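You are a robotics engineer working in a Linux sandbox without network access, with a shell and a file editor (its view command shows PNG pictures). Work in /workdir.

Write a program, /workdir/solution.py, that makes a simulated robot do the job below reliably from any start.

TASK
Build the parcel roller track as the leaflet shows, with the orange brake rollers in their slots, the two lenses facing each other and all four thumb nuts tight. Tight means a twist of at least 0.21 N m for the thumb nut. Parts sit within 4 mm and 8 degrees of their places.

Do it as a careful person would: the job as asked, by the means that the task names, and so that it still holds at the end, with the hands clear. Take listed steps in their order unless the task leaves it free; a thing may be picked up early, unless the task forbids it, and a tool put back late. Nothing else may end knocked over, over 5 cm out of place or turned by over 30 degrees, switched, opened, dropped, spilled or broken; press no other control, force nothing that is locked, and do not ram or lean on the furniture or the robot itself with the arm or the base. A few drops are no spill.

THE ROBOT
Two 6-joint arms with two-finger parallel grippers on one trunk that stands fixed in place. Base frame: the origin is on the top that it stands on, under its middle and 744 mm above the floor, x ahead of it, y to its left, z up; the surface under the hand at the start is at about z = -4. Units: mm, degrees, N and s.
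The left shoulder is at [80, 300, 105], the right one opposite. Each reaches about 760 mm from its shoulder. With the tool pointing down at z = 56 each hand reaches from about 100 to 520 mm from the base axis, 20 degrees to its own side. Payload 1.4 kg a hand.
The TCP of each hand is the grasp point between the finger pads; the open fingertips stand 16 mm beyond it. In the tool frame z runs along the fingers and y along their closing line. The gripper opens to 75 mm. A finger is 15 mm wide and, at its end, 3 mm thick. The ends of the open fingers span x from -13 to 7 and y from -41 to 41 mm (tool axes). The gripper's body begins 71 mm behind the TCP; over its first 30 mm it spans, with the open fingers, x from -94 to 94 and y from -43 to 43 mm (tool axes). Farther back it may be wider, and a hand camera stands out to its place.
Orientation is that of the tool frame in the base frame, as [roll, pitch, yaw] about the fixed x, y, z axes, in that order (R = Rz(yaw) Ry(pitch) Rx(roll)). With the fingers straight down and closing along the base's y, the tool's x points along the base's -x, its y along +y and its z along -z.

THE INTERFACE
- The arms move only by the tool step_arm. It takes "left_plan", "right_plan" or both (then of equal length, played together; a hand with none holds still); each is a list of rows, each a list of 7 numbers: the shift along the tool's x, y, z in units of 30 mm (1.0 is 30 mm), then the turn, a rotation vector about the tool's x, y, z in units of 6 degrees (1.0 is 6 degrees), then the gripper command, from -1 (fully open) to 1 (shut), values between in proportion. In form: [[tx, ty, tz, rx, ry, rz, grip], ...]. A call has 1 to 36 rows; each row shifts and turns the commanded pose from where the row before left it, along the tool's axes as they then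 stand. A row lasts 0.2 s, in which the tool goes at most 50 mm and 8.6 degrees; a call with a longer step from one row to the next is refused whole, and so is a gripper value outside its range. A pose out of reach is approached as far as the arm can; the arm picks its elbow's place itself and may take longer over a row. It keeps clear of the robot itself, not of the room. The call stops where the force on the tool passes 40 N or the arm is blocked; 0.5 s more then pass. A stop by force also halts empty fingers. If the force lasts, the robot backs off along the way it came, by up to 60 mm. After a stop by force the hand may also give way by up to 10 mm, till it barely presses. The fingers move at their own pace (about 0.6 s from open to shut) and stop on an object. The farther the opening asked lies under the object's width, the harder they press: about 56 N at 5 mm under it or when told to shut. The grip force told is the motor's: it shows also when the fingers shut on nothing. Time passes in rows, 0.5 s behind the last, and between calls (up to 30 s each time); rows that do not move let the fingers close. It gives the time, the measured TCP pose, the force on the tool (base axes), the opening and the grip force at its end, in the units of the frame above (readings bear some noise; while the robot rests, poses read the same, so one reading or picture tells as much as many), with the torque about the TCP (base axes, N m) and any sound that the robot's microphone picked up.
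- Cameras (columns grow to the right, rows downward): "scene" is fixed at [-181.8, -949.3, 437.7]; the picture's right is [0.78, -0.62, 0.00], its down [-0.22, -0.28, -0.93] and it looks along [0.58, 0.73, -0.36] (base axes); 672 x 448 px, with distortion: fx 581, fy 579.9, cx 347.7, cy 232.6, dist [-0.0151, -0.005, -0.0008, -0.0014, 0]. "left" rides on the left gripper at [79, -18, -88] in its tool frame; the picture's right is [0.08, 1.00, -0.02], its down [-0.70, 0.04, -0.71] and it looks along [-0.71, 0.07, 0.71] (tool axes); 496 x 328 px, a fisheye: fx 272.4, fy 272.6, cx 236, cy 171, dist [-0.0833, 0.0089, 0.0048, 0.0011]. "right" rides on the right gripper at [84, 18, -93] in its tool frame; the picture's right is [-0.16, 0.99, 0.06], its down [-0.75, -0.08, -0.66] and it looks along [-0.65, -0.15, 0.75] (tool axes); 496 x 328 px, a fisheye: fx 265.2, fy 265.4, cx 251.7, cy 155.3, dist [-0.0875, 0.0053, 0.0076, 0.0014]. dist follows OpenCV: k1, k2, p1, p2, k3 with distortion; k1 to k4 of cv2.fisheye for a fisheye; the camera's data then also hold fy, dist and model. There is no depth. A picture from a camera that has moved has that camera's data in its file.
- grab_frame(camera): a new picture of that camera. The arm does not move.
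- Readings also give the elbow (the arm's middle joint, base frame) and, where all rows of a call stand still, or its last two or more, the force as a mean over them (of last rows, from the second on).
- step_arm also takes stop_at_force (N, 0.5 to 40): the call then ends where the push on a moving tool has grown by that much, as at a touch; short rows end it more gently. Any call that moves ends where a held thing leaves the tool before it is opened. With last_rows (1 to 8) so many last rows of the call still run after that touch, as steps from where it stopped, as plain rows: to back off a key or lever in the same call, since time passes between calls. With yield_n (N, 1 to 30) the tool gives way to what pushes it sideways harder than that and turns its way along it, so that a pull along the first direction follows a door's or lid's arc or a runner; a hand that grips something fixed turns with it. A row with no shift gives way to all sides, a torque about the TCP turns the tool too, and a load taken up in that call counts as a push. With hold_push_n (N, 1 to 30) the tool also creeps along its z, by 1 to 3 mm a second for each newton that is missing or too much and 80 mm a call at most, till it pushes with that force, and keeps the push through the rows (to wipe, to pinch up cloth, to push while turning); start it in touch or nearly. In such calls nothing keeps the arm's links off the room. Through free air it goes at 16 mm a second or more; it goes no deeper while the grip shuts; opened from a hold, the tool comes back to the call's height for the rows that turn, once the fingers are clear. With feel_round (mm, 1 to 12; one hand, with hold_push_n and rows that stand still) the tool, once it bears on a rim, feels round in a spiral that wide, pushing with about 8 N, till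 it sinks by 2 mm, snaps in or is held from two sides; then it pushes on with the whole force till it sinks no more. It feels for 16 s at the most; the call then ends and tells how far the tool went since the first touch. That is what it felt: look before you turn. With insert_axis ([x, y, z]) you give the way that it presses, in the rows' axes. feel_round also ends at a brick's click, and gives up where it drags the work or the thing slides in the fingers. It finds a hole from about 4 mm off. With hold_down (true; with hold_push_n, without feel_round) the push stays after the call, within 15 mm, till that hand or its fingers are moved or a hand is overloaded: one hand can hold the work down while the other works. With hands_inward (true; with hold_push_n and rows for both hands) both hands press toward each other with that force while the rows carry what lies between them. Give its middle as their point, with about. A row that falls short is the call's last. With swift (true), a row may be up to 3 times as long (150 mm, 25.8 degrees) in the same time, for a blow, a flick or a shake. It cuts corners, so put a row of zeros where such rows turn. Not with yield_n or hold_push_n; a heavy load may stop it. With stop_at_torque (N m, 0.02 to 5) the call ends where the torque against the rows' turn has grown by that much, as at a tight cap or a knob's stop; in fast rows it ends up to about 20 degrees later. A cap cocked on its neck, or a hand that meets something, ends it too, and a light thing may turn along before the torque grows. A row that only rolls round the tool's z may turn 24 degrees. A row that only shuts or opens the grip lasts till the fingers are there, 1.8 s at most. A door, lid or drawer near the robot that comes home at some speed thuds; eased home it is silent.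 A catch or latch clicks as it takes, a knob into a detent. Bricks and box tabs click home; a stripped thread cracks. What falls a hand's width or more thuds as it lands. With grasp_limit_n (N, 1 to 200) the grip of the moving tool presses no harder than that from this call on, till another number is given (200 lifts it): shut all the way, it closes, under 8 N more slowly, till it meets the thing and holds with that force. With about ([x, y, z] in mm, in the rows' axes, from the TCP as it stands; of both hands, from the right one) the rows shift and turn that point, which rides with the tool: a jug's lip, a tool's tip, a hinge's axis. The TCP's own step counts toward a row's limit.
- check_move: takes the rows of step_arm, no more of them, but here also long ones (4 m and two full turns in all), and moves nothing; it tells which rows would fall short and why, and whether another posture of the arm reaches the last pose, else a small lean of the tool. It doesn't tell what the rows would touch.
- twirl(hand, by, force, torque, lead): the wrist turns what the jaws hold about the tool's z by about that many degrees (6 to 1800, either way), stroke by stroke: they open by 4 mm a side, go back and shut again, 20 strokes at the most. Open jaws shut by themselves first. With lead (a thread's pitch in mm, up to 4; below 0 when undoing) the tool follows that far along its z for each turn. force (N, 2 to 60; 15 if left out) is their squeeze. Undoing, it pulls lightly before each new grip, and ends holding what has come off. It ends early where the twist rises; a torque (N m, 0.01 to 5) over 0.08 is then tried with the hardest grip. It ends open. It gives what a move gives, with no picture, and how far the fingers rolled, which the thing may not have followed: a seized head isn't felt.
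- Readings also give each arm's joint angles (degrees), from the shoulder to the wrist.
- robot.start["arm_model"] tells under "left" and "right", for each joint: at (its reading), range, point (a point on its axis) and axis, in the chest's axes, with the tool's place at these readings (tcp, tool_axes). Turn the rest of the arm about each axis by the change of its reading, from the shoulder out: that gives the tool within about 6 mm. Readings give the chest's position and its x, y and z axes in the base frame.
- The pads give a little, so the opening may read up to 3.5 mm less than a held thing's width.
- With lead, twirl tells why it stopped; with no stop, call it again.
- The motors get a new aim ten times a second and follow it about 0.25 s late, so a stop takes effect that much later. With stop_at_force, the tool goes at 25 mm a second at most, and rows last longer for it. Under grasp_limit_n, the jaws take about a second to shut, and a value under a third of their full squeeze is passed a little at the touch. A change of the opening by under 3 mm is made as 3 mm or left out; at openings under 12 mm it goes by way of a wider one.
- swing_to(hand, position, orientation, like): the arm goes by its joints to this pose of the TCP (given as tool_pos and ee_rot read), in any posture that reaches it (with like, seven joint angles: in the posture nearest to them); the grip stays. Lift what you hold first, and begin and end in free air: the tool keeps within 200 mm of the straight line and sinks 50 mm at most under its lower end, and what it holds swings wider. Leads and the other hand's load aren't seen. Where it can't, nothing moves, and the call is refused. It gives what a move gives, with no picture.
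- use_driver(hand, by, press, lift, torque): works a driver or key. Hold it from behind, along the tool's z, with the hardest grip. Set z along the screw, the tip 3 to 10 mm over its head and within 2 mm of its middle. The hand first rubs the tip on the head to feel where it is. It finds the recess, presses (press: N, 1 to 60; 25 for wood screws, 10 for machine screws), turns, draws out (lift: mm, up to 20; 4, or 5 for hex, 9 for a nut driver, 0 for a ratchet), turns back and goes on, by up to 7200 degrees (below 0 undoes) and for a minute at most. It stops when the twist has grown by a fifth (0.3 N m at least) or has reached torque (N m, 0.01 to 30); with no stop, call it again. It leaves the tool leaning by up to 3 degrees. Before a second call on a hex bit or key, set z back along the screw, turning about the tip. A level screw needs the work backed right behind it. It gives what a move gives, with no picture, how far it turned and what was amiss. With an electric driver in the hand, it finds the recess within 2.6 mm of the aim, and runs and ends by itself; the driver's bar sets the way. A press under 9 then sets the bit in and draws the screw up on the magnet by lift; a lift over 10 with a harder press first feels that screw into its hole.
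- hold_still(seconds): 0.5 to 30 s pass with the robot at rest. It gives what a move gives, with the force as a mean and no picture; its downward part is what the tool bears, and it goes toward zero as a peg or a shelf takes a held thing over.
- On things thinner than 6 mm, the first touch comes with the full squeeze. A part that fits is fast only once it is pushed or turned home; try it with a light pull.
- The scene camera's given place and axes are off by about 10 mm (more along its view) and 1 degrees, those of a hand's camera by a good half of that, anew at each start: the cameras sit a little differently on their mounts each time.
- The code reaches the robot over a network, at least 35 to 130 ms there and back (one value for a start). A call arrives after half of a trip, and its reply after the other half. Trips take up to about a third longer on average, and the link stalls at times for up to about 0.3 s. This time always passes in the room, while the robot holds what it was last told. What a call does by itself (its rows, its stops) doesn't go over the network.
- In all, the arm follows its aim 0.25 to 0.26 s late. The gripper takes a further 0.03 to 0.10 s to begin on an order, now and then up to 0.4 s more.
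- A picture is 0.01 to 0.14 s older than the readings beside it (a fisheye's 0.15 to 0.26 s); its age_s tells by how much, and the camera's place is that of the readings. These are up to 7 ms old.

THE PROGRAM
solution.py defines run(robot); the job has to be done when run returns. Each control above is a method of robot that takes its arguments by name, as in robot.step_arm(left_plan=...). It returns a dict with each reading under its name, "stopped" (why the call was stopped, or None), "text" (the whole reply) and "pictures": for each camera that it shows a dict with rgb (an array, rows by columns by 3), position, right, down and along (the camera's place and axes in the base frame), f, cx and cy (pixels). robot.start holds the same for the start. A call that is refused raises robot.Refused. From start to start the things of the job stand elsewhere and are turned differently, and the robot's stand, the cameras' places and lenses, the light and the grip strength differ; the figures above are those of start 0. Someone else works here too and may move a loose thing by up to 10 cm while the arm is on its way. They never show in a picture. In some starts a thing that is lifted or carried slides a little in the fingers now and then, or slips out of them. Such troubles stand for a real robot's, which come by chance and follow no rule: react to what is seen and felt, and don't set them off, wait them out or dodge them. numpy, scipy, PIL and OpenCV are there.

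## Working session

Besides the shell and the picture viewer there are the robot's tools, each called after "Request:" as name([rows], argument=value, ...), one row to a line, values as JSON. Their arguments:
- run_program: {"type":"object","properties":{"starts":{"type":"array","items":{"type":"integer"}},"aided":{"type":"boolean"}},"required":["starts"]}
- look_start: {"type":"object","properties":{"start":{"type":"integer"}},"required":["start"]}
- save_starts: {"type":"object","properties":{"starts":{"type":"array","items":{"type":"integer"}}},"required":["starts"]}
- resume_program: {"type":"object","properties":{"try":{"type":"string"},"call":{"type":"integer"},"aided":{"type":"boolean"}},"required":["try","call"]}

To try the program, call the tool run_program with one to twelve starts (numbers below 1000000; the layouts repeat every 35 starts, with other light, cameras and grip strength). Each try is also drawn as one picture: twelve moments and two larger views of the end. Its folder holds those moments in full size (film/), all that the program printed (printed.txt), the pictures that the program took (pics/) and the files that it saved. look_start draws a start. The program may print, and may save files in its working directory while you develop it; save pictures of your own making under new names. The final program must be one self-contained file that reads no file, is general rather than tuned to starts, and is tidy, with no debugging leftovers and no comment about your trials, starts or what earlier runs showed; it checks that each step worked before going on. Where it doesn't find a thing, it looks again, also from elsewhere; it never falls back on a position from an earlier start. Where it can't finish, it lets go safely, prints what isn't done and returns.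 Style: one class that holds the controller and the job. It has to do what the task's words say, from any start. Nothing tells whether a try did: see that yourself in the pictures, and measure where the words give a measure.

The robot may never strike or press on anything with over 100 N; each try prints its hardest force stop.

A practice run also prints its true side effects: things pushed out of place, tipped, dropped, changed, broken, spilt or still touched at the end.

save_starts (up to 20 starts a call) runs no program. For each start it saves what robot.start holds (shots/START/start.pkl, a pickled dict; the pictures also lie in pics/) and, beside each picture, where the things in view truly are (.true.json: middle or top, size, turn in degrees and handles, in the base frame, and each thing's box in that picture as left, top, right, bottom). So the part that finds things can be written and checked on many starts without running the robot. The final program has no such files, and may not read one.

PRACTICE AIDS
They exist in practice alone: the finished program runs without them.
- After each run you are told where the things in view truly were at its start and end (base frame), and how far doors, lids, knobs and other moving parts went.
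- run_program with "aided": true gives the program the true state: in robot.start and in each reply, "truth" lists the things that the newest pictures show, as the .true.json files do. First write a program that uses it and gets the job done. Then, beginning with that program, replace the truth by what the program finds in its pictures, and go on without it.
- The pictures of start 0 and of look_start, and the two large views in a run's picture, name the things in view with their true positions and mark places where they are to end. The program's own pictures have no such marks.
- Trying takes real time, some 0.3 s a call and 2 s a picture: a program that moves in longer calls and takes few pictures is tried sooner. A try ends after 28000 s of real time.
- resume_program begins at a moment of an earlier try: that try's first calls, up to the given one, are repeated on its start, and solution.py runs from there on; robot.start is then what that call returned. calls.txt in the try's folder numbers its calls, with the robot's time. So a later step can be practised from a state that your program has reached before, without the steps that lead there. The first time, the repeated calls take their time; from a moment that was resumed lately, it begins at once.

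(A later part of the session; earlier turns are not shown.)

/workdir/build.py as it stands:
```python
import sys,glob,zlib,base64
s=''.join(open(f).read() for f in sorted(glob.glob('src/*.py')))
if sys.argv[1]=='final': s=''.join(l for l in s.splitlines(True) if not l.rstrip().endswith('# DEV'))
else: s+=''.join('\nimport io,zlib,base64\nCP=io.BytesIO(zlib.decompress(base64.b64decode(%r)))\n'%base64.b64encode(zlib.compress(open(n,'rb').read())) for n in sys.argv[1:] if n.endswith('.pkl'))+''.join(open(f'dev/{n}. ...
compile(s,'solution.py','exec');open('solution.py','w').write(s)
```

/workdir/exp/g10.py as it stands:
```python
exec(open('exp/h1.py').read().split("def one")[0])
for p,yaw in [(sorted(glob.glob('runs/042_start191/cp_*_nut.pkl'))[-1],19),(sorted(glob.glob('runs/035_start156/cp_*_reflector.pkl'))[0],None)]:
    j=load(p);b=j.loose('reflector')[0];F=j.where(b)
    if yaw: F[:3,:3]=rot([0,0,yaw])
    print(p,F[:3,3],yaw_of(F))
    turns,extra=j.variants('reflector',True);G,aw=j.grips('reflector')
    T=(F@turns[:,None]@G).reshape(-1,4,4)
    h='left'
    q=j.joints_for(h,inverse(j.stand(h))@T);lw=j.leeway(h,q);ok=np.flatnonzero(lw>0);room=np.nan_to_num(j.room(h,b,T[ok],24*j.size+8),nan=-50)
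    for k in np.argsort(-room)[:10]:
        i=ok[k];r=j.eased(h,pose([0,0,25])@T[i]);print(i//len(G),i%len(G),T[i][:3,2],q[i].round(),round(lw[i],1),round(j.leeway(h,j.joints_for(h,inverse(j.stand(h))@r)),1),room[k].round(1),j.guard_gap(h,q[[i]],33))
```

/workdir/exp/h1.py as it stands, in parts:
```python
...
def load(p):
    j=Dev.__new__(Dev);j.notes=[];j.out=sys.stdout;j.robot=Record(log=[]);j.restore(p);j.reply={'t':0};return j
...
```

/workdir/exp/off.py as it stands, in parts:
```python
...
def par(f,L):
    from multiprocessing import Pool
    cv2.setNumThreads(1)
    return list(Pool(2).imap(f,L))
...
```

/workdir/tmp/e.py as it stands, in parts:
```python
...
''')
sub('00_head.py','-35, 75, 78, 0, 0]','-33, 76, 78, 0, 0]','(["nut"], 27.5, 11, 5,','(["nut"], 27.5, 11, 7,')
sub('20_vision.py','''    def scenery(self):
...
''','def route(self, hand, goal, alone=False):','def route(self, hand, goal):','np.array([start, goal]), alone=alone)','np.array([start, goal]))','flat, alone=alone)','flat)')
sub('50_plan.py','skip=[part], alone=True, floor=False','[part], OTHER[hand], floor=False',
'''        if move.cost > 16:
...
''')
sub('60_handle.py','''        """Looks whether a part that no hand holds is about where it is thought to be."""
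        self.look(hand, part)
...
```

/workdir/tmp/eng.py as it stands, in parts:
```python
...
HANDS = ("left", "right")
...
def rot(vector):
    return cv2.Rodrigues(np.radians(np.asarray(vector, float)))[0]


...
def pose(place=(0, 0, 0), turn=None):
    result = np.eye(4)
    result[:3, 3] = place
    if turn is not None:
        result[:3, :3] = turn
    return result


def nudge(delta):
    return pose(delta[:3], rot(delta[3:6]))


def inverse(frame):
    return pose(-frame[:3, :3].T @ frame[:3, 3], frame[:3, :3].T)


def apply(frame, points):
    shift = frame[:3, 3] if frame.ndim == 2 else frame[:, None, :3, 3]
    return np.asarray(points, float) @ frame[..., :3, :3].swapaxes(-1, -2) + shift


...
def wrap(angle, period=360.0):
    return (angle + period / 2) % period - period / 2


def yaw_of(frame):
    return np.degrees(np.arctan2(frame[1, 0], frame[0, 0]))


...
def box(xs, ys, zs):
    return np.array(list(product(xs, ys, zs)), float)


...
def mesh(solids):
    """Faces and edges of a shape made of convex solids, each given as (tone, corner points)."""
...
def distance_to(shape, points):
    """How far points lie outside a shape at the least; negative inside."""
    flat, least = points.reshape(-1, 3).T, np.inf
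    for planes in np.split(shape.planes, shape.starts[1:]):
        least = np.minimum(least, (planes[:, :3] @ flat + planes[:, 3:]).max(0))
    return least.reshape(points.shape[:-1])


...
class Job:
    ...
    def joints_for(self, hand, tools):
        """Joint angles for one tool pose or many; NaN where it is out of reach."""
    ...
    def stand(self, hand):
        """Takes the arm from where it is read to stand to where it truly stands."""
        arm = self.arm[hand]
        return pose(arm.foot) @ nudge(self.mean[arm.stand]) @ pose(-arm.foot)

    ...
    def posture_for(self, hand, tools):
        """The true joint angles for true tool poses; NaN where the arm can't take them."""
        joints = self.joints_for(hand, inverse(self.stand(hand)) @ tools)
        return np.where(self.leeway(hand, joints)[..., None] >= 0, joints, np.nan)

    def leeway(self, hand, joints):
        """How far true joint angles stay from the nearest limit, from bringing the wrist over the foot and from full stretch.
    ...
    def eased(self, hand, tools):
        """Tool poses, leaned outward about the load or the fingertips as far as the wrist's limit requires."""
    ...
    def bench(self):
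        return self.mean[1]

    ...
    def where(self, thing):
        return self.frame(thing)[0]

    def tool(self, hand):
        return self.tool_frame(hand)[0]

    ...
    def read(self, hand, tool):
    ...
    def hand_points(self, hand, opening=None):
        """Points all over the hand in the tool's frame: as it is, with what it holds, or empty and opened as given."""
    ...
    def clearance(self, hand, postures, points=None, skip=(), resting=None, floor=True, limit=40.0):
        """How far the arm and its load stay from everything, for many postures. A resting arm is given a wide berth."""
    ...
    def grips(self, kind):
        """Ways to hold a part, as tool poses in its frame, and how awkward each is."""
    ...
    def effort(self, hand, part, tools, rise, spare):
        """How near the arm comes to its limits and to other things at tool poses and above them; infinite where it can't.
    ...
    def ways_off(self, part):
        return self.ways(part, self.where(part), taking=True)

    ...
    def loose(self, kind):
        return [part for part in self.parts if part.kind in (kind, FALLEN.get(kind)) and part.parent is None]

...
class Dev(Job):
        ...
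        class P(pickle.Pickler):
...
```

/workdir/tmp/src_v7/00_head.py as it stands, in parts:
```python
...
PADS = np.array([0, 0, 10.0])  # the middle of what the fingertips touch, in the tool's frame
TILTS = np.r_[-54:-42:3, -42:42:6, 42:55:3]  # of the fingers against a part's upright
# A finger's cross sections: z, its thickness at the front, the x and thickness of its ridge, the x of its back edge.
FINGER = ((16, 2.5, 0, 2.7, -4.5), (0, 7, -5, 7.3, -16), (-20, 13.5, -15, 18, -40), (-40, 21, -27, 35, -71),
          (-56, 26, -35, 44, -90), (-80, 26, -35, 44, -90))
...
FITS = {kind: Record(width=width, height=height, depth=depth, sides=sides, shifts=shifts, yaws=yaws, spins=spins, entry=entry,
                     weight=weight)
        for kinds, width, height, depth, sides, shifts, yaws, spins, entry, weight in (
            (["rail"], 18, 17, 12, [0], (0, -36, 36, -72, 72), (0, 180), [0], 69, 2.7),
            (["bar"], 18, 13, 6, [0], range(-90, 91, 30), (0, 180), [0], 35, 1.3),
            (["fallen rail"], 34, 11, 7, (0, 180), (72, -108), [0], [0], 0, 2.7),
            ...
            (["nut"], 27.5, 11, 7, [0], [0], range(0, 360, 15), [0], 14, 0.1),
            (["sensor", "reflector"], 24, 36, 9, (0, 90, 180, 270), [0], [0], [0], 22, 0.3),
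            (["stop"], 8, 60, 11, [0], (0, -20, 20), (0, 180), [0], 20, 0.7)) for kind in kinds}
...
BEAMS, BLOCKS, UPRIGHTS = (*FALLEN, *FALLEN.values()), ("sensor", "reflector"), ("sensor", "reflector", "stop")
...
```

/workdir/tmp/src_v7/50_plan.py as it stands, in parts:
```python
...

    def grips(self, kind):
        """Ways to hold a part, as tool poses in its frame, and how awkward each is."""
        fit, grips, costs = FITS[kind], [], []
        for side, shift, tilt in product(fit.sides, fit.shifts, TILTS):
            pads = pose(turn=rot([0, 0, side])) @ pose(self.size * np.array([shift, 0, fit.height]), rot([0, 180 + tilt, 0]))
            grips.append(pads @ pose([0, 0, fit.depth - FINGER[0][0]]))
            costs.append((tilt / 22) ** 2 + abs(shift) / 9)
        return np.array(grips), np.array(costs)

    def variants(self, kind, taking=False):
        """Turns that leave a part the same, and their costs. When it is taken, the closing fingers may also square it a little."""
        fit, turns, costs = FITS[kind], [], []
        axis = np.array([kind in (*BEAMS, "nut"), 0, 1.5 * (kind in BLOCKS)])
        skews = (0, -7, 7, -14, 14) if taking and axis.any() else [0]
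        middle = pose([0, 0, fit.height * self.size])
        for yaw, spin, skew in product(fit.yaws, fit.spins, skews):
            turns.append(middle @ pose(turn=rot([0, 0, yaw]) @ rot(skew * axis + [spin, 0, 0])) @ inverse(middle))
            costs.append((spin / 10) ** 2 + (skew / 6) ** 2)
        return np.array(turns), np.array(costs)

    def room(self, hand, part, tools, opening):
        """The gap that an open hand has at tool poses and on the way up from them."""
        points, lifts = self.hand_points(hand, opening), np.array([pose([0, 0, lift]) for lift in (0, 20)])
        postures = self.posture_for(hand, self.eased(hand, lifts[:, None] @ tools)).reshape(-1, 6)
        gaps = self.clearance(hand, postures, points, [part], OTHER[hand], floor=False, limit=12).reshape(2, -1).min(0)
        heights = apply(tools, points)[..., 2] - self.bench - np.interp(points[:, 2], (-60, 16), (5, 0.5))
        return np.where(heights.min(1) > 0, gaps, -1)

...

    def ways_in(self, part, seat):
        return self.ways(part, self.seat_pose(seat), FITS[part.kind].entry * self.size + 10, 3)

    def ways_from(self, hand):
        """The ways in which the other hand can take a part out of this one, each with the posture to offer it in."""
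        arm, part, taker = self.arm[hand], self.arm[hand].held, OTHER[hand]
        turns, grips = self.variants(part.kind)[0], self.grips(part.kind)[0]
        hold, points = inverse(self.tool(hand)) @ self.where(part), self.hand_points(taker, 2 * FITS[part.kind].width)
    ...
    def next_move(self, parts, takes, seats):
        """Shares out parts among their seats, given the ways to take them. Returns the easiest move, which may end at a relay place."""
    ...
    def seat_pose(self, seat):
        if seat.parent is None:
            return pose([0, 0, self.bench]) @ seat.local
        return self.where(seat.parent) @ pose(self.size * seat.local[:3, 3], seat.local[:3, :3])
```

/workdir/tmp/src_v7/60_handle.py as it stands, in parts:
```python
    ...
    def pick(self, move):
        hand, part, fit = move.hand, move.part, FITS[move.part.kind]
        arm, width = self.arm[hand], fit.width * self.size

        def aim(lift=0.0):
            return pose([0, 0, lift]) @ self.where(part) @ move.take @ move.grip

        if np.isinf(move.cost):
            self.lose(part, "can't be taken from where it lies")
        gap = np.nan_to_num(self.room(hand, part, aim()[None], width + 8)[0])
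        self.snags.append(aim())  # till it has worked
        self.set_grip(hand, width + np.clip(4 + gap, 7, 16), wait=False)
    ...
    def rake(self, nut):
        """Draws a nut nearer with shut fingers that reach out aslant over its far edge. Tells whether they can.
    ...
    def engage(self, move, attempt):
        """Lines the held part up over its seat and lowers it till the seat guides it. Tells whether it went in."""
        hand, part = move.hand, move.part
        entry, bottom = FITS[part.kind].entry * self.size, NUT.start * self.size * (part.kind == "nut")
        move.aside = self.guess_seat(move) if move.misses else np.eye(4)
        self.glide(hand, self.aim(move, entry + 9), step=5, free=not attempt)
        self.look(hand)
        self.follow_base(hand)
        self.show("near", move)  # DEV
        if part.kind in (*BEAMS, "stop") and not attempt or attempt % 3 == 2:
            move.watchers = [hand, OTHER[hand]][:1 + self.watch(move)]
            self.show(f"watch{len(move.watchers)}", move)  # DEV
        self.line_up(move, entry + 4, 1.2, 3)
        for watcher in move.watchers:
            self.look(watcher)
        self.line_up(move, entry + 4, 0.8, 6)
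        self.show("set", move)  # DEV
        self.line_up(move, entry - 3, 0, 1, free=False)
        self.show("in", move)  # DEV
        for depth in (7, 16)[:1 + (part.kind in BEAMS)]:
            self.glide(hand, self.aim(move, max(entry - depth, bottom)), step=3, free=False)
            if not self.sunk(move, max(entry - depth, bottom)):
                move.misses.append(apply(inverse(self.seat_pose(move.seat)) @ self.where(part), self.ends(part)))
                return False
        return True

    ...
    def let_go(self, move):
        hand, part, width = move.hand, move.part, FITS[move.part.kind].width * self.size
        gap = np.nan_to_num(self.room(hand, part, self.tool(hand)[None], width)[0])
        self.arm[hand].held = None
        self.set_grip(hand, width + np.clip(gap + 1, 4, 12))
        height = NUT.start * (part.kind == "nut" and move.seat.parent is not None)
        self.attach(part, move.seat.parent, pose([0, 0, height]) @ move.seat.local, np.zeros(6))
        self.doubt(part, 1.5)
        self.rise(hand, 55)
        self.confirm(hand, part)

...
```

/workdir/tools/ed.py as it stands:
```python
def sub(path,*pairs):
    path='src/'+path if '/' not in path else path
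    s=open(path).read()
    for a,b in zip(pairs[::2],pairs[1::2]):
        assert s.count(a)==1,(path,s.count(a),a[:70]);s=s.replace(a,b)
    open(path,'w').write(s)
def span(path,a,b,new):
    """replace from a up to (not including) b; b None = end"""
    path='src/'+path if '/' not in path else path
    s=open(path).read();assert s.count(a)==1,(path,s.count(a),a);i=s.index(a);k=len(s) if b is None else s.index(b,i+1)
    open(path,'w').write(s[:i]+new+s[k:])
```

```bash
cd /workdir; ls shots/16 shots/16/pics; head -c 900 shots/16/pics/000_scene.true.json; echo; cat >> exp/g10.py <<'EOF'
    i=44;pts=j.hand_points(h,24*j.size+8)
    for lift in (0,20):
        qq=j.posture_for(h,j.eased(h,pose([0,0,lift])@T[[i]]));S=j.scenery;out=[]
        for th,fr in S('right'):
            if th is b: continue
            j.scenery=lambda r=None:[(th,fr)];c=j.clearance(h,qq,pts,[b],'right',floor=False)[0]
            if c<30: out.append((th.kind,th.parent if isinstance(th.parent,str) else '',round(c,1)))
        del j.scenery
        print(lift,qq,out[:5],(apply(T[i],pts)[:,2]-j.bench-np.interp(pts[:,2],(-60,16),(5,.5))).min())
EOF
sed -i 's/np.argsort(-room)\[:10\]/np.argsort(-room)[:0]/' exp/g10.py; OMP_NUM_THREADS=1 python3 exp/g10.py; ls runs/035_start156/pics | awk -F_ '$1>1010 && $1<1035' | head -20; cat exp/ov.py
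```

```text
shots/16:
pics
start.pkl

shots/16/pics:
000_left.json
000_left.png
000_left.true.json
000_right.json
000_right.png
000_right.true.json
000_scene.json
000_scene.png
000_scene.true.json
{"time_s": 0.0, "things": [{"name": "track base", "centre": [254.0, 31.0, 41.0], "size": [420.0, 189.0, 85.0], "yaw": -86.0, "tilt": 0, "foot_top_z": [-2.0, 83.0], "box": [200, 203, 425, 303]}, {"name": "slotted rail", "centre": [378.0, 302.0, 16.0], "size": [357.0, 19.0, 36.0], "yaw": -83.0, "tilt": 0, "foot_top_z": [-2.0, 34.0], "box": [232, 198, 331, 240]}, {"name": "guide bar", "centre": [421.0, 265.0, 9.0], "size": [357.0, 19.0, 21.0], "yaw": -84.0, "tilt": 0, "foot_top_z": [-2.0, 19.0], "box": [258, 203, 331, 223]}, {"name": "slotted rail", "centre": [404.0, -140.0, 16.0], "size": [357.0, 19.0, 36.0], "yaw": 92.0, "tilt": 0, "foot_top_z": [-2.0, 34.0], "box": [382, 242, 523, 313]}, {"name": "guide bar", "centre": [466.0, -163.0, 9.0], "size": [357.0, 19.0, 21.0], "yaw": -84.0, "tilt": 0, "foot_top_z": [-2.0, 19.0], "box": [386, 240, 563, 305]}, {"name": "roller", "centre": [223.0, 
runs/042_start191/cp_0961_nut.pkl [-18.12 275.21  -0.13] 19.0
0 [[139.41  14.52 139.61  72.22 -23.04  20.42]] [('base', '', np.float64(-8.4)), ('rail', '', np.float64(-8.4)), ('rail', '', np.float64(-8.4)), ('bar', '', np.float64(-8.4)), ('bar', '', np.float64(-8.4))] 2.692485326377856
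20 [[139.43  10.57 138.14  77.63 -23.05  20.43]] [('base', '', np.float64(-8.3)), ('rail', '', np.float64(-8.3)), ('rail', '', np.float64(-8.3)), ('bar', '', np.float64(-8.3)), ('bar', '', np.float64(-8.3))] 2.692485326377856
runs/035_start156/cp_1015_reflector.pkl [-19.55 273.95  -2.42] 18.381799444997363
0 [[138.95  14.2  139.69  72.5  -23.19  20.49]] [('base', '', np.float64(3.0)), ('rail', '', np.float64(3.0)), ('rail', '', np.float64(3.0)), ('bar', '', np.float64(3.0)), ('bar', '', np.float64(3.0))] 2.738378505122548
20 [[138.96  10.27 138.19  77.92 -23.2   20.5 ]] [('base', '', np.float64(2.9)), ('rail', '', np.float64(2.9)), ('rail', '', np.float64(2.9)), ('bar', '', np.float64(2.9)), ('bar', '', np.float64(2.9))] 2.738378505122548
1015_right.json
1015_right.png
1024_right.json
1024_right.png
1033_right.json
1033_right.png
# overlay viewer: ov.py run cols zoom call call ... (calls: nearest picture at or before; a-b ranges); env RAW=1 no overlay
exec(open('exp/off.py').read())
import os
class Run:
    def __init__(s,run):
        s.dir='runs/'+run;s.r=pickle.load(open(s.dir+'/rec.pkl','rb'));s.snaps=[n for n in s.r['notes'] if n['what']=='snap']
        cps=sorted(glob.glob(s.dir+'/cp_*.pkl'));st=int(run.split('start')[1].split('_')[0])
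        s.j=j=Dev.__new__(Dev);j.notes=[];j.out=sys.stdout;j.robot=Record(log=[]);j.restore(cps[0]);j.reply={}
        for a in j.arm.values(): a.bias=getattr(a,"bias",slice(-6,None))
        s.pics=sorted((p for p in glob.glob(s.dir+'/pics/*.png') if not os.path.basename(p).startswith('000')),key=lambda p:int(os.path.basename(p).split('_')[0]))
        j.meshes={k:mesh(v) for k,v in kit_solids().items()};j.report=lambda *a:None
    def at(s,call,after=True):
        k=max(i for i,n in enumerate(s.snaps) if n['call']<=call);n=s.snaps[k];j=s.j
        j.parts=[]
        for kind,par_,local,delta in n['parts']:
            j.parts.append(Record(kind=kind,parent=j.parts[0] if par_=='base' else par_,local=local,delta=delta,mesh=j.meshes[kind],share=None,sides=np.zeros(4)))
        j.base=j.parts[0] if j.parts else None;m=n.get('after',n['mean']) if after else n['mean']
        m=np.append(m,np.zeros(6));j.mean=m.copy();j.cov=n['cov'].astype(float) if 'cov' in n else np.eye(len(m))*1e-4
        for (h,a),x,w in zip(j.arm.items(),n['stance'],n['widths']): a.joints,a.sag,a.play=x;a.width=w;a.fingers.mesh=finger_mesh(round(w))
        path=s.pics[k-len(s.snaps)];assert n['hand'] in path
        s.note=n;return j.develop(n['hand'],load_pic(path))
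if __name__=='__main__' and 'ov.py' in sys.argv[0]:
    R=Run(sys.argv[1]);cols,z=int(sys.argv[2]),float(sys.argv[3]);ims=[]
    calls=[]
    for a in sys.argv[4:]:
        calls+=[n['call'] for n in R.snaps if int(a.split('-')[0])<=n['call']<=int(a.split('-')[1])] if '-' in a else [int(a)]
    for c in calls:
        sh=R.at(c)
        if os.environ.get('RAW'): R.j.parts=[];R.j.furniture=[]
        R.j.furniture=[];im=draw(R.j,sh,z)[::-1,::-1].copy();cv2.putText(im,f"{R.note['call']} {sh.hand}",(4,16),0,.55,(0,255,255),1);ims.append(im)
    sheet(ims,cols)
```

```bash
cd /workdir; cat exp/off.py | cut -c1-200 | head -30; python3 - <<'EOF'
import glob,collections,pickle,numpy as np
from scipy.spatial.transform import Rotation
L=collections.defaultdict(list)
for d in sorted(glob.glob('runs/*')):
    if glob.glob(d+'/cp_*_reflector.pkl') and glob.glob(d+'/cp_*_rail.pkl'):
        L[int(d.split('start')[1].split('_')[0])%35].append(d[5:])
print({k:v[-1] for k,v in sorted(L.items())}, [k for k in range(35) if k not in L])
M=[]
for f in sorted(glob.glob('shots/*/start.pkl')):
    s=pickle.load(open(f,'rb'))
    for h in('left','right'):
        R=Rotation.from_euler('xyz',s[h+'_ee_rot'],degrees=True).as_matrix();M.append(R.T@(np.array(s['pictures'][h]['position'])-s[h+'_tool_pos']))
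M=np.array(M);print(M.min(0),M.max(0),M.mean(0),M.std(0))
EOF
```

```text
import glob,pickle,sys
_s=''.join(open(f).read() for f in sorted(glob.glob('src/*.py')))+open('dev/common.py').read()+open('dev/aid.py').read()
open('tmp/eng.py','w').write(_s);exec(compile(_s,'tmp/eng.py','exec'))
def job(st): return Dev(Record(start=pickle.load(open(f'shots/{st}/start.pkl','rb')),Refused=KeyError))
def things(s):
    import json;best=[]
    for c in ('scene','left','right'):
        for t in json.load(open(f'shots/{s}/pics/000_{c}.true.json'))['things']:
            if not any(b['name']==t['name'] and b['centre']==t['centre'] for b in best): best.append(t)
    return best
def load_pic(path):
    import json;d=json.load(open(path.replace('.png','.json')));d=d.get('camera_data',d);d['rgb']=cv2.imread(path)[...,::-1];return d
def shot_of(j,path,width=None):
    h='left' if 'left' in path else 'right';p=load_pic(path)
    if width is not None:j.arm[h].width=width
    j.read(h,j.camera_pose(p)@inverse(j.arm[h].camera.local));return j.develop(h,p)
SV=[0,1,4,6,8,10,13,14,15,16,18,23]
def album(st,run='021'):
    al,start=pickle.load(open(glob.glob(f'runs/{run}_start{st}/album.pkl')[0],'rb'));j=Dev(Record(start=start,Refused=KeyError));shots=[]
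    for h,p,T,W in al:
        for o in HANDS: j.arm[o].width=W[o];j.read(o,T[o])
        shots.append(s:=j.develop(h,p));s.layers={k:v.astype(np.float16) for k,v in s.layers.items()}
    return j,shots
def calibrated(st):
    j,shots=album(st);H={h:j.arm[h].hull for h in HANDS};j.restore(f'tmp/cp_0000_cal{st}.pkl')
    for h in HANDS:j.arm[h].hull=H[h];j.arm[h].bias=j.unknowns(np.zeros(6))
    j.prepare(shots)
    return j,shots
def par(f,L):
    from multiprocessing import Pool
{0: '035_start140', 1: '035_start141', 2: '035_start142', 3: '035_start143', 4: '035_start144', 5: '042_start180', 6: '037_start146', 7: '042_start182', 8: '037_start148', 9: '037_start149', 10: '042_start185', 11: '037_start151', 12: '037_start152', 13: '042_start188', 14: '035_start154', 15: '042_start190', 16: '042_start191', 17: '042_start227', 18: '037_start158', 19: '035_start159', 20: '037_start160', 21: '037_start161', 22: '025_start127', 23: '035_start163', 24: '025_start129', 25: '031_start130', 26: '031_start131', 28: '031_start133', 29: '031_start134', 30: '031_start135', 31: '031_start136', 32: '031_start137', 33: '031_start138', 34: '031_start139'} [27]
[ 72.89119294 -22.64406431 -92.83673494] [ 86.40107961  22.39493951 -86.43354836] [ 80.01924012   0.34101499 -89.88410131] [ 3.12061843 16.27116494  1.70200098]
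```

```bash
cd /workdir; cat > exp/g11.py <<'EOF'
exec(open('exp/h1.py').read().split("def one")[0])
import collections
def dirs():
    L={}
    for d in sorted(glob.glob('runs/*')):
        if glob.glob(d+'/cp_*_rail.pkl') and (glob.glob(d+'/cp_*_reflector.pkl') or 'start132' in d and '031' in d): L[int(d.split('start')[1].split('_')[0])%35]=d
    return L
def mounts():
    M=[]
    for d in sorted(glob.glob('runs/03[57]_*')+glob.glob('runs/042_*')):
        j=load(sorted(glob.glob(d+'/cp_*'))[-1]);M.append([a.camera.local@nudge(j.mean[a.camera.delta]) for a in j.arm.values()])
    return np.array(M)
def one(a):
    k,d=a;res=collections.defaultdict(list);R=np.random.default_rng(k)
    for kinds,cp in ((['rail'],'rail'),(['roller','brake'],'roller'),(['bar'],'bar'),(['nut'],'nut'),(['reflector','sensor','stop'],'nut')):
        cps=sorted(glob.glob(d+f'/cp_*_{cp}.pkl'))
        if not cps: continue
        j=load(cps[-1] if 'stop' in kinds else cps[0]);j.snags=[]
        for m in M[PICK]:
            for arm,mm in zip(j.arm.values(),m): arm.camera.local=mm;j.mean[arm.camera.delta]=0
            for kind in kinds:
                for n,p in enumerate(j.loose(kind)): res[kind,n,tuple(j.where(p)[:2,3].round().astype(int).tolist())].append((j.ways_off(p).costs+j.grips(kind)[1]).min())
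    return '\n'.join(f'{k} {d[5:]} {key} {np.round(v)}' for key,v in res.items() if max(v)>13)
if __name__=='__main__' and 'g11' in sys.argv[0]:
    M=mounts();print(M[:,:,:3,3].min(0),M[:,:,:3,3].max(0));o=np.argsort(M[:,:,0,3].mean(1));PICK=o[[0,len(o)//2,-2,-1]];print(M[PICK][:,:,:3,3].reshape(-1,6))
    print('\n'.join(x for x in par(one,sorted(dirs().items())) if x))
EOF
OMP_NUM_THREADS=1 timeout 570 python3 exp/g11.py
```

```text
[[  70.97  -27.35 -107.26]
 [  67.48    7.6  -102.54]] [[ 90.08  -8.38 -77.02]
 [ 95.54  26.66 -79.6 ]]
[[  70.97  -18.49  -85.2    71.73   20.71  -86.86]
 [  85.95  -21.6   -88.11   73.16   13.87  -89.72]
 [  87.78  -16.73  -95.69   88.01   26.66 -101.12]
 [  88.27  -14.75  -85.     95.54   16.66 -102.54]]
0 035_start140 ('nut', 1, (678, -421)) [inf inf inf inf]
0 035_start140 ('nut', 2, (544, -620)) [inf inf inf inf]
3 035_start143 ('nut', 3, (666, 425)) [inf inf inf inf]
5 042_start180 ('nut', 2, (675, -390)) [inf inf inf inf]
10 042_start185 ('nut', 3, (785, -147)) [inf inf inf inf]
14 035_start154 ('nut', 1, (657, 118)) [ 5. inf  5. inf]
14 035_start154 ('nut', 2, (745, 353)) [inf inf inf inf]
15 042_start190 ('nut', 3, (95, 185)) [ 8.  9. 10. 14.]
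16 042_start191 ('reflector', 0, (-18, 275)) [inf inf inf inf]
17 042_start227 ('sensor', 0, (108, 407)) [22. 26. 22. 26.]
22 025_start127 ('reflector', 0, (726, 129)) [12. inf 12. inf]
```

```bash
cd /workdir; cat > exp/g12.py <<'EOF'
exec(open('exp/g11.py').read().split("def one")[0].replace('.split("','.split("def one")[0])#',1) if 0 else open('exp/g11.py').read())
M=mounts();o=np.argsort(M[:,:,0,3].mean(1));PICK=o[[0,5,10,len(o)//2,20,-2,-1]];D=dirs()
for k,kind,yaw in((16,'reflector',19),(22,'reflector',None),(17,'sensor',None)):
    j=load(sorted(glob.glob(D[k]+'/cp_*_nut.pkl'))[-1]);j.snags=[];b=j.loose(kind)[0];F=j.where(b)
    if yaw: F[:3,:3]=rot([0,0,yaw])
    print(k,F[:3,3],yaw_of(F))
    A=box(range(0,360,5),range(-66,67,6),(-14,0,14))
    T=np.array([F@pose(turn=rot([0,0,s]))@pose([0,0,36*j.size],rot([r,0,0])@rot([0,180+t,0]))@pose([0,0,-7]) for s,t,r in A])
    for m in M[PICK]:
        for arm,mm in zip(j.arm.values(),m): arm.camera.local=mm;j.mean[arm.camera.delta]=0
        C=np.array([j.effort(h,b,T,25,16) for h in HANDS]);out=[]
        for name,sel in(('sq',(abs(wrap(A[:,0],90))<=20)&(A[:,2]==0)),('dg',(abs(wrap(A[:,0],90))>25)&(A[:,2]==0)),('roll',(abs(wrap(A[:,0],90))<=10))):
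            c=np.where(sel,C,np.inf);hh,i=np.unravel_index(c.argmin(),c.shape);out.append(f'{name} {c.min():.1f} {hh} {A[i]}')
        print('  ',' | '.join(out))
EOF
OMP_NUM_THREADS=1 timeout 570 python3 exp/g12.py
```

```text
16 [-18.12 275.21  -0.13] 19.0
   sq inf 0 [  0. -66. -14.] | dg 3.9 0 [225.  42.   0.] | roll 10.6 0 [260.  24.  14.]
   sq 22.8 0 [90. 48.  0.] | dg 3.9 0 [225.  36.   0.] | roll 10.6 0 [260.  24.  14.]
   sq inf 0 [  0. -66. -14.] | dg 3.9 0 [225.  42.   0.] | roll 10.6 0 [260.  24.  14.]
   sq inf 0 [  0. -66. -14.] | dg 3.9 0 [225.  42.   0.] | roll 10.6 0 [260.  24.  14.]
   sq inf 0 [  0. -66. -14.] | dg 3.9 0 [225.  42.   0.] | roll 10.6 0 [260.  24.  14.]
   sq inf 0 [  0. -66. -14.] | dg 3.9 0 [225.  42.   0.] | roll 10.6 0 [260.  24.  14.]
   sq inf 0 [  0. -66. -14.] | dg 3.9 0 [225.  42.   0.] | roll 10.6 0 [260.  24.  14.]
22 [726.06 128.63  -8.82] 48.56415079691677
   sq 1.3 0 [290. -54.   0.] | dg 3.9 0 [300. -54.   0.] | roll 1.5 0 [265. -54.  14.]
   sq 1.3 0 [290. -54.   0.] | dg 3.9 0 [300. -54.   0.] | roll 1.5 0 [265. -54.  14.]
   sq 1.3 0 [290. -54.   0.] | dg 3.9 0 [300. -54.   0.] | roll 0.7 0 [280. -60. -14.]
   sq inf 0 [  0. -66. -14.] | dg inf 0 [  0. -66. -14.] | roll inf 0 [  0. -66. -14.]
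   sq 1.3 0 [290. -54.   0.] | dg 3.9 0 [300. -54.   0.] | roll inf 0 [  0. -66. -14.]
   sq 1.3 0 [290. -54.   0.] | dg 3.9 0 [300. -54.   0.] | roll 1.5 0 [265. -54.  14.]
   sq inf 0 [  0. -66. -14.] | dg inf 0 [  0. -66. -14.] | roll inf 0 [  0. -66. -14.]
17 [108.36 406.6   -3.11] 8.513773630503861
   sq 12.0 0 [20. 36.  0.] | dg 17.6 0 [30. 36.  0.] | roll 12.6 0 [ 10.   0. -14.]
   sq 12.0 0 [20. 36.  0.] | dg 17.6 0 [30. 36.  0.] | roll 9.1 0 [ 10. -12. -14.]
   sq 12.0 0 [20. 36.  0.] | dg 17.6 0 [30. 36.  0.] | roll 11.6 0 [  5. -12. -14.]
   sq 16.2 0 [20. 36.  0.] | dg 20.7 0 [30. 36.  0.] | roll 11.5 0 [  5. -12. -14.]
   sq 14.5 0 [20. 36.  0.] | dg 19.0 0 [30. 36.  0.] | roll 11.7 0 [  5. -12. -14.]
   sq 12.8 0 [20. 36.  0.] | dg 18.2 0 [30. 36.  0.] | roll 9.6 0 [ 10.  -6. -14.]
   sq 16.9 0 [20. 36.  0.] | dg 20.0 0 [30. 36.  0.] | roll 9.7 0 [ 10.  -6. -14.]
```

```bash
cd /workdir; cat > exp/g13.py <<'EOF'
exec(open('exp/g11.py').read())
M=mounts();o=np.argsort(M[:,:,0,3].mean(1));PICK=o[[0,5,10,len(o)//2,20,-2,-1]];D=dirs()
j=load(sorted(glob.glob(D[22]+'/cp_*_nut.pkl'))[-1]);j.snags=[];b=j.loose('reflector')[0];F=j.where(b);h='left'
for f in j.furniture: print(f.kind,f.mesh.low.round(),f.mesh.high.round())
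print(j.furniture[1].mesh.corners.round())
for m in M[PICK]:
    for arm,mm in zip(j.arm.values(),m): arm.camera.local=mm;j.mean[arm.camera.delta]=0
    pts=j.hand_points(h,33);o=[]
    for s,t in((270,-54),(280,-54),(290,-54),(290,-48),(290,-60),(290,-66)):
        T=F@pose(turn=rot([0,0,s]))@pose([0,0,36*j.size],rot([0,180+t,0]))@pose([0,0,-7]);P=apply(T,pts)-(0,0,j.bench);d=distance_to(j.furniture[1].mesh,P)
        o.append(f"{s},{t}: {d.min():.0f} lw {j.leeway(h,j.joints_for(h,inverse(j.stand(h))@T)):.0f} fl {(P[:,2]-np.interp(pts[:,2],(-60,16),(5,.5))).min():.0f}")
    print(m[0][:3,3].round(),pts[d.argmin()].round(),' | '.join(o))
EOF
OMP_NUM_THREADS=1 timeout 570 python3 exp/g13.py; ls -d runs/*start22 runs/*start57 runs/*start127 runs/*start162; grep -A4 "== reflector" runs/025_start127/say.txt runs/039_start162/say.txt | cut -c1-200
```

```text
arm [-250.  -62.    0.] [ 62.  62. 500.]
arm [ 531. -386.    0.] [742.  80. 284.]
arm [  490. -1091.     0.] [ 689. -648.  270.]
wood [ 234. -299.    0.] [ 326. -244.    9.]
wood [ 247. -473.    0.] [ 338. -419.    9.]
wood [ 242. -416.    0.] [ 334. -361.    9.]
wood [ 238. -357.    0.] [ 330. -302.    9.]
wood [322. 244.   0.] [416. 303.   9.]
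wood [335. 360.   0.] [429. 420.   9.]
wood [315. 186.   0.] [409. 244.   9.]
wood [329. 302.   0.] [423. 361.   9.]
wood [ 161. -561.    0.] [ 229. -482.   27.]
wood [ 176. -780.    0.] [ 323. -646.  125.]
[[ 531. -368.    2.]
 [ 693. -386.  284.]
 [ 580.   80.    2.]
 [ 742.   62.  284.]
 [ 531. -368.    0.]
 [ 693. -386.    0.]
 [ 580.   80.    0.]
 [ 742.   62.    0.]]
[ 71. -18. -85.] [-35. -60. -56.] 270,-54: 27 lw nan fl 10 | 280,-54: 22 lw 2 fl 10 | 290,-54: 14 lw 10 fl 10 | 290,-48: 12 lw nan fl 24 | 290,-60: 15 lw 29 fl -4 | 290,-66: 17 lw 39 fl -19
[ 77.  -9. -89.] [-35. -60. -56.] 270,-54: 27 lw nan fl 9 | 280,-54: 22 lw 2 fl 9 | 290,-54: 14 lw 10 fl 9 | 290,-48: 12 lw nan fl 24 | 290,-60: 15 lw 29 fl -7 | 290,-66: 17 lw 39 fl -22
[ 75. -23. -96.] [-35. -60. -56.] 270,-54: 27 lw nan fl 15 | 280,-54: 22 lw 2 fl 15 | 290,-54: 14 lw 10 fl 15 | 290,-48: 12 lw nan fl 24 | 290,-60: 15 lw 29 fl -1 | 290,-66: 17 lw 39 fl -17
[ 86. -22. -88.] [-35. -60. -56.] 270,-54: 27 lw nan fl -2 | 280,-54: 22 lw 2 fl -2 | 290,-54: 14 lw 10 fl -2 | 290,-48: 12 lw nan fl 14 | 290,-60: 15 lw 29 fl -18 | 290,-66: 17 lw 39 fl -33
[ 85. -24. -92.] [-35. -60. -56.] 270,-54: 27 lw nan fl 2 | 280,-54: 22 lw 2 fl 2 | 290,-54: 14 lw 10 fl 2 | 290,-48: 12 lw nan fl 18 | 290,-60: 15 lw 29 fl -14 | 290,-66: 17 lw 39 fl -30
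[ 88. -17. -96.] [-35. -60. -56.] 270,-54: 27 lw nan fl 5 | 280,-54: 22 lw 2 fl 5 | 290,-54: 14 lw 10 fl 5 | 290,-48: 12 lw nan fl 20 | 290,-60: 15 lw 29 fl -12 | 290,-66: 17 lw 39 fl -28
[ 88. -15. -85.] [-35. -60. -56.] 270,-54: 27 lw nan fl -1 | 280,-54: 22 lw 2 fl -1 | 290,-54: 14 lw 10 fl -1 | 290,-48: 12 lw nan fl 13 | 290,-60: 15 lw 29 fl -17 | 290,-66: 17 lw 39 fl -33
runs/020_start22
runs/025_start127
runs/037_start162
runs/039_start162
runs/025_start127/say.txt:1028 == reflector left 13.77 [ 0.    0.81 -0.59] [-0.   -5.66 40.69] [725.96 128.82] to [-185.   69.] True t 2083.8
runs/025_start127/say.txt-1038 at grip 0.49 [ 0.57 -0.16  0.13  0.2  -0.86 -0.03]
runs/025_start127/say.txt-1039 width 23.9 24.38
runs/025_start127/say.txt-1041 held 0.97 [-1.04 -4.49 -0.39 -2.64  1.47  0.72]
runs/025_start127/say.txt-1044 hover [ 0.4  2.3 53.7  0.5  2.5 53.6] sd 0.8 sh [0.95 0.  ] [-0.7 -5.1 -0.5 -3.   1.   0. ] [ 0.  -0.3  0. ] [-0.6, 0.8, -0.3]ls: cannot access 'runs/*start57': No such file or directory
```

View /workdir/shots/22/pics/000_scene.png

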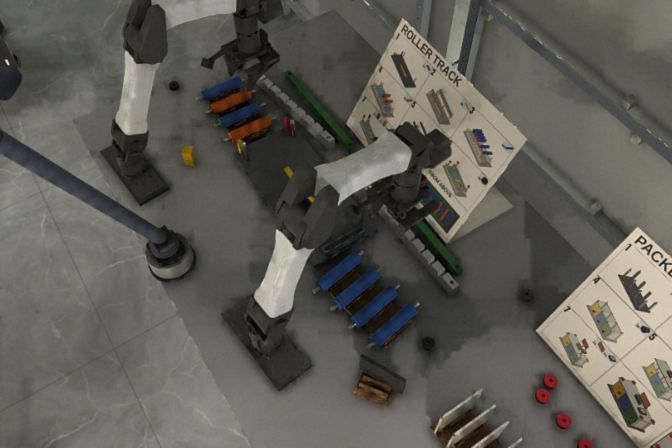

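```bash
cd /workdir; python3 - <<'EOF'
exec(open('tools/ed.py').read())
import inspect
print(open('tools/ed.py').read())
EOF
```

```text
def sub(path,*pairs):
    path='src/'+path if '/' not in path else path
    s=open(path).read()
    for a,b in zip(pairs[::2],pairs[1::2]):
        assert s.count(a)==1,(path,s.count(a),a[:70]);s=s.replace(a,b)
    open(path,'w').write(s)
def span(path,a,b,new):
    """replace from a up to (not including) b; b None = end"""
    path='src/'+path if '/' not in path else path
    s=open(path).read();assert s.count(a)==1,(path,s.count(a),a);i=s.index(a);k=len(s) if b is None else s.index(b,i+1)
    open(path,'w').write(s[:i]+new+s[k:])
```

```bash
cd /workdir; diff -r src tmp/src_v7 && echo same; python3 - <<'EOF'
exec(open('tools/ed.py').read())
sub('00_head.py',
'TILTS = np.r_[-54:-42:3, -42:42:6, 42:55:3]','TILTS = np.r_[-55.5:-42:1.5, -42:42:6, 42:56:1.5]',
'24, 36, 9, (0, 90, 180, 270), [0]','24, 36, 9, range(0, 360, 45), [0]')
span('50_plan.py','    def grips(self, kind):','    def variants(',
'''    def grips(self, kind):
        """Ways to hold a part, as tool poses in its frame, and how awkward each is.

        Fingers that lean far over take a block higher up, to keep the camera off the bench.
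        """
        fit, grips, costs = FITS[kind], [], []
        for side, shift, tilt in product(fit.sides, fit.shifts, TILTS):
            height = fit.height + (kind in BLOCKS) * max(abs(tilt) - 42, 0) / 2
            pads = pose(turn=rot([0, 0, side])) @ pose(self.size * np.array([shift, 0, height]), rot([0, 180 + tilt, 0]))
            grips.append(pads @ pose([0, 0, fit.depth - FINGER[0][0]]))
            costs.append((tilt / 22) ** 2 + abs(shift) / 9 + 8 * (side % 90 > 0))
        return np.array(grips), np.array(costs)

    def girth(self, kind, grips):
        """How wide a part is between the fingers."""
        return FITS[kind].width * self.size * np.abs(grips[..., :2, 1]).sum(-1)

''')
sub('50_plan.py',
'''    def ways_in(self, part, seat):
        return self.ways(part, self.seat_pose(seat), FITS[part.kind].entry * self.size + 10, 3)
''','''    def ways_in(self, part, seat):
        """A grip across a block's corners will do for carrying it, but not for putting it in."""
        ways = self.ways(part, self.seat_pose(seat), FITS[part.kind].entry * self.size + 10, 3)
        girths = self.girth(part.kind, self.grips(part.kind)[0])
        ways.costs[:, girths > girths.min() + 1] = np.inf
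        return ways
''')
sub('60_handle.py',
'''        hand, part, fit = move.hand, move.part, FITS[move.part.kind]
        arm, width = self.arm[hand], fit.width * self.size
''','''        hand, part = move.hand, move.part
        arm, width = self.arm[hand], self.girth(part.kind, move.grip)
''',
'''        hand, part, width = move.hand, move.part, FITS[move.part.kind].width * self.size
        gap = np.nan_to_num(self.room(hand, part, self.tool(hand)[None], width)[0])
''','''        hand, part = move.hand, move.part
        width = max(FITS[part.kind].width * self.size, self.arm[hand].width)
        gap = np.nan_to_num(self.room(hand, part, self.tool(hand)[None], width)[0])
''')
EOF
grep -n "fit\." src/60_handle.py
cat > exp/g14.py <<'EOF'
exec(open('exp/g11.py').read())
class Stop(Exception): pass
def two(a):
    k,d=a;res=collections.defaultdict(list)
    cps=sorted(glob.glob(d+f'/cp_*_nut.pkl'))
    if not cps: return ''
    for kinds,cp in ((['nut'],cps[0]),(['reflector','sensor','stop'],cps[-1])):
        j=load(cp);j.snags=[]
        for m in M[PICK]:
            for arm,mm in zip(j.arm.values(),m): arm.camera.local=mm;j.mean[arm.camera.delta]=0
            for kind in kinds:
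                for n,p in enumerate(j.loose(kind)):
                    key=kind,n,tuple(j.where(p)[:2,3].round().astype(int).tolist());w=j.ways_off(p)
                    if kind=='nut':
                        c=w.costs.min();tag=''
                        if c>8:
                            def say(*a): raise Stop(a[3])
                            j.say=say
                            try: j.rake(p)
                            except Stop as e:
                                if np.isfinite(e.args[0]): c,tag=e.args[0],'rake'
                    else:
                        mv=j.next_move([p],[w],[s for s in j.steps[5] if s.kind==kind]);c=getattr(mv,'total',mv.cost);tag=('' if mv.seat.parent else 'R')+'D'*int(j.girth(kind,mv.grip)>FITS[kind].width*1.2)
                    res[key].append((c,tag))
    return '\n'.join(f'{k} {key} '+' '.join(f'{c:.0f}{t}' for c,t in v) for key,v in res.items() if max(v)[0]>16 or any('D' in t for c,t in v))
if __name__=='__main__':
    M=mounts();o=np.argsort(M[:,:,0,3].mean(1));PICK=o[[0,len(o)//2,-2,-1]];M[PICK[2],:,0,3]=92;M[PICK[2],:,2,3]=-80
    t=time.time();print('\n'.join(x for x in par(two,sorted(dirs().items())) if x),time.time()-t)
EOF
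OMP_NUM_THREADS=1 timeout 570 python3 exp/g14.py
```

```text
same
16 ('reflector', 0, (-18, 275)) 16RD 16RD 16RD 16RD
17 ('sensor', 0, (108, 407)) 24R 29R 29R 29R
22 ('reflector', 0, (726, 129)) 15R 15R inf 23RD
34 ('stop', 0, (185, -342)) 5 5 20R 9R 431.58079767227173
```

```bash
cd /workdir; cat > exp/g15.py <<'EOF'
exec(open('exp/g11.py').read())
M=mounts();D=dirs();mir=np.diag([1,-1,1,1.]);MM=np.concatenate([M[:,0],mir@M[:,1]@np.diag([-1,1,1,1.])])
for cp in (sorted(glob.glob(D[22]+'/cp_*_nut.pkl'))[-1],sorted(glob.glob('runs/037_start162/cp_*_bar.pkl'))[0]):
    j=load(cp);j.snags=[];b=j.loose('reflector')[0];o=[];print(j.where(b)[:3,3],yaw_of(j.where(b)))
    for m in MM:
        a=j.arm['left'];a.camera.local=m;j.mean[a.camera.delta]=0;o.append((j.ways_off(b).costs+j.grips('reflector')[1]).min())
    print(np.sort(np.round(o)))
EOF
OMP_NUM_THREADS=1 timeout 570 python3 exp/g15.py; python3 build.py full runs/042_start191/cp_0961_nut.pkl; ls runs/042_start191/cp_*nut*
```

```text
[726.06 128.63  -8.82] 48.56415079691677
[12. 12. 12. 12. 12. 12. 12. 12. 12. 12. 12. 12. 12. 12. 12. 12. 12. 12. 12. 12. 12. 12. 12. 12. 12. 12. 12. 12. 12. 12. 12. 12. 12. 12. 12. 12. 12. 12. 12. 12. 12. 12. 12. 12. 12. 12. 12. 12. 12.
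 12. 12. 12. 12. 12. 12. 12. 12. 12. 12. 12. 12. 12. 12. 12.]
[727.23 125.44  -8.39] 47.900661626843934
[13. 13. 13. 13. 13. 13. 13. 13. 13. 13. 13. 13. 13. 13. 13. 13. 13. 13. 13. 13. 13. 13. 13. 13. 13. 13. 13. 13. 13. 13. 13. 13. 13. 13. 13. 13. 13. 13. 13. 13. 13. 13. 13. 13. 13. 13. 13. 13. 13.
 13. 13. 13. 13. 13. 13. 13. 14. 14. 14. 15. 18. 21. inf inf]
runs/042_start191/cp_0501_nut.pkl
runs/042_start191/cp_0554_nut.pkl
runs/042_start191/cp_0640_nut.pkl
runs/042_start191/cp_0672_nut.pkl
runs/042_start191/cp_0801_nut.pkl
runs/042_start191/cp_0833_nut.pkl
runs/042_start191/cp_0923_nut.pkl
runs/042_start191/cp_0961_nut.pkl
```

Request:
resume_program(try="042_start191", call=961)

```text
start 191: the program ran to its end; ended at 2405 s after 227 calls; force stops 0; side effects: none; picture: runs/043_start191/film.png
truly, at the start (base frame, mm): track base middle [254.0, 31.0, 41.0], turned -86.0 degrees; slotted rail middle [378.0, 302.0, 16.0], turned -83.0 degrees; guide bar middle [421.0, 265.0, 9.0], turned -84.0 degrees; slotted rail middle [404.0, -140.0, 16.0], turned 92.0 degrees; guide bar middle [466.0, -163.0, 9.0], turned -84.0 degrees; roller middle [223.0, 498.0, 19.0], turned -94.0 degrees; roller middle [293.0, -399.0, 19.0], turned -84.0 degrees; roller middle [215.0, 377.0, 19.0], turned -94.0 degrees; roller middle [274.0, -218.0, 19.0], turned -84.0 degrees; brake roller middle [211.0, 316.0, 19.0], turned -94.0 degrees; roller middle [287.0, -339.0, 19.0], turned -84.0 degrees; brake roller middle [219.0, 438.0, 19.0], turned -94.0 degrees; roller middle [280.0, -278.0, 19.0], turned -84.0 degrees; end stop middle [262.0, -480.0, 44.0], turned 118.0 degrees; light sensor middle [471.0, 514.0, 25.0], turned 126.0 degrees; reflector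 middle [-19.0, 276.0, 25.0], turned 19.0 degrees
truly, at the end (base frame, mm): track base middle [254.0, 30.0, 41.0], turned -86.0 degrees; slotted rail middle [325.0, 36.0, 30.0], turned 94.0 degrees; guide bar middle [326.0, 36.0, 58.0], turned -86.0 degrees; slotted rail middle [181.0, 25.0, 30.0], turned 94.0 degrees; guide bar middle [182.0, 24.0, 58.0], turned -86.0 degrees; roller middle [245.0, 163.0, 38.0], turned -86.0 degrees; roller middle [259.0, -26.0, 38.0], turned -86.0 degrees; roller middle [248.0, 125.0, 38.0], turned -86.0 degrees; roller middle [254.0, 50.0, 38.0], turned -86.0 degrees; brake roller middle [262.0, -64.0, 38.0], turned 94.0 degrees; roller middle [265.0, -102.0, 38.0], turned -86.0 degrees; brake roller middle [257.0, 12.0, 38.0], turned -86.0 degrees; roller middle [251.0, 88.0, 38.0], turned -86.0 degrees; end stop middle [269.0, -164.0, 51.0], turned 94.0 degrees; light sensor middle [167.0, 219.0, 68.0], turned -86.0 degrees; reflector middle [311.0, 229.0, 68.0], turned -86.0 degrees
The track is built.
```

```bash
cd /workdir; grep -A12 "== reflector" runs/043_start191/say.txt | cut -c1-200 | head -24; sed -n '/1123 == reflector/,+2p' runs/042_start227/say.txt | cut -c1-100; python3 - <<'EOF'
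import pickle,numpy as np
np.set_printoptions(precision=1,suppress=True,linewidth=200)
r=pickle.load(open('runs/042_start227/rec.pkl','rb'))
for n,(name,k,rep) in list(enumerate(r['log'],1))[1123:1132]:
    print(n,name,len(k.get('left_plan',[])),isinstance(rep,dict) and (rep.get('left_tool_pos'),rep.get('left_joint angles')))
EOF
```

```text
98 == reflector left 13.98 [-0.35  0.35 -0.87] [ 2.47 -2.47 43.81] [-17.84 275.42] to [337.83 322.44] False t 2153.7
105 at grip 0.99 [-0.76  0.06  1.09 -0.12 -0.08  0.13]
106 width 34.6 35.59
108 held 0.98 [ 0.13 -0.15 -0.2  -0.02  0.02  0.08]
118 == reflector left 1.68 [-0. -0. -1.] [ 0.    0.   44.76] [338.6 321.4] to [-185.   69.] True t 2208.5
125 at grip 0.82 [ 0.87 -0.73 -0.15  0.01 -0.01  0.09]
126 width 24.2 25.17
128 held 0.91 [ 0.17 -0.16 -0.71  0.93 -0.12 -0.02]
131 hover [ 3.8  0.5 57.8  3.8  0.8 57.2] sd 0.6 sh [0.81 0.67] [ 0.2 -0.6 -1.1  1.  -0.  -0.2] [ 0.2 -0.4  0. ] [0.0, -0.1, 0.5]
133 near [-0.1  0.3 31.5 -0.1  0.3 31.4] sd 0.7 sh [0.8  0.77] [ 0.2 -0.6 -1.4  1.3 -0.  -0.1] [ 0.2 -0.4  0. ] [-0.8, 1.1, -0.8]
137 set [-0.4 -0.  26.8 -0.4 -0.4 27.2] sd 0.8 sh [0.76 0.79] [ 0.3 -0.8 -1.6  1.3 -0.1  0.1] [ 0.2 -0.4  0. ] [-0.8, 0.2, -0.2]
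138 in [-0.4  0.2 20.6 -0.3 -0.9 21.6] sd 0.9 sh [0.76 0.79] [ 0.3 -0.8 -1.6  1.3 -0.1  0.1] [ 0.2 -0.4  0. ] [-0.4, -0.1, -0.8]
140 sunk16 [-0.3  1.8 14.8 -0.3  1.7 14.8] sd 0.7 sh [0.71 0.82] [ 0.3 -0.8 -1.6  1.2 -0.1  0.2] [ 0.2 -0.4  0. ] [-0.8, -0.4, -1.2]
143 down [-1.1  1.4 -1.1 -1.1  1.3 -1.1] sd 0.8 sh [0.72 0.79] [ 0.3 -1.  -1.6  0.9 -0.1  0.4] [ 0.2 -0.4  0. ] [1.2, 0.8, 2.1]
146 after 0 1.0 [ 0.53  0.07 -0.5   0.42  0.18  0.31] base [  7.63 -19.5    0.     0.     0.     2.27]
149 inspect 0.81 [ 0.98 -0.14 -0.72  0.05 -0.34  0.27]
149 == sensor left 3.39 [-0.   -0.1  -0.99] [ 0.    0.73 44.72] [470.9  514.93] to [-185.  -69.] True t 2257.2
1123 == reflector left 14.37 [-0.   -0.5  -0.87] [ 0.    3.5  44.85] [589.48 455.84] to [-185.   69.
1126 EXTRA step_arm {'left hand out of reach, approached as far as the arm can': "row 18 (row 18: th
1127 TROUBLE the left arm was stopped on its way
1124 step_arm 0 ([228.9, 348.3, 380.2], [-16.5, -33.0, 0.0, 75.5, 80.3, 88.8, -2.2])
1125 swing_to 0 ([228.9, 348.3, 380.2], [-16.5, -33.0, 0.0, 75.5, 80.3, 88.8, -2.2])
1126 step_arm 23 ([579.7, 452.3, 120.5], [-14.3, 59.1, 0.0, 18.0, 76.5, 101.6, 19.4])
1127 swing_to 0 ([578.7, 453.0, 114.9], [-14.4, 58.8, 0.0, 19.7, 75.9, 101.6, 19.4])
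1128 step_arm 21 ([583.1, 462.1, 63.5], [-24.4, 62.0, 0.0, 27.7, 73.2, 53.5, -58.0])
1129 swing_to 0 ([583.2, 462.0, 63.6], [-24.4, 62.0, 0.0, 27.7, 73.2, 53.6, -58.0])
1130 grab_frame 0 (None, None)
1131 grab_frame 0 (None, None)
1132 step_arm 3 ([583.2, 462.2, 63.8], [-24.4, 62.0, 0.0, 27.6, 73.2, 53.5, -58.0])
```

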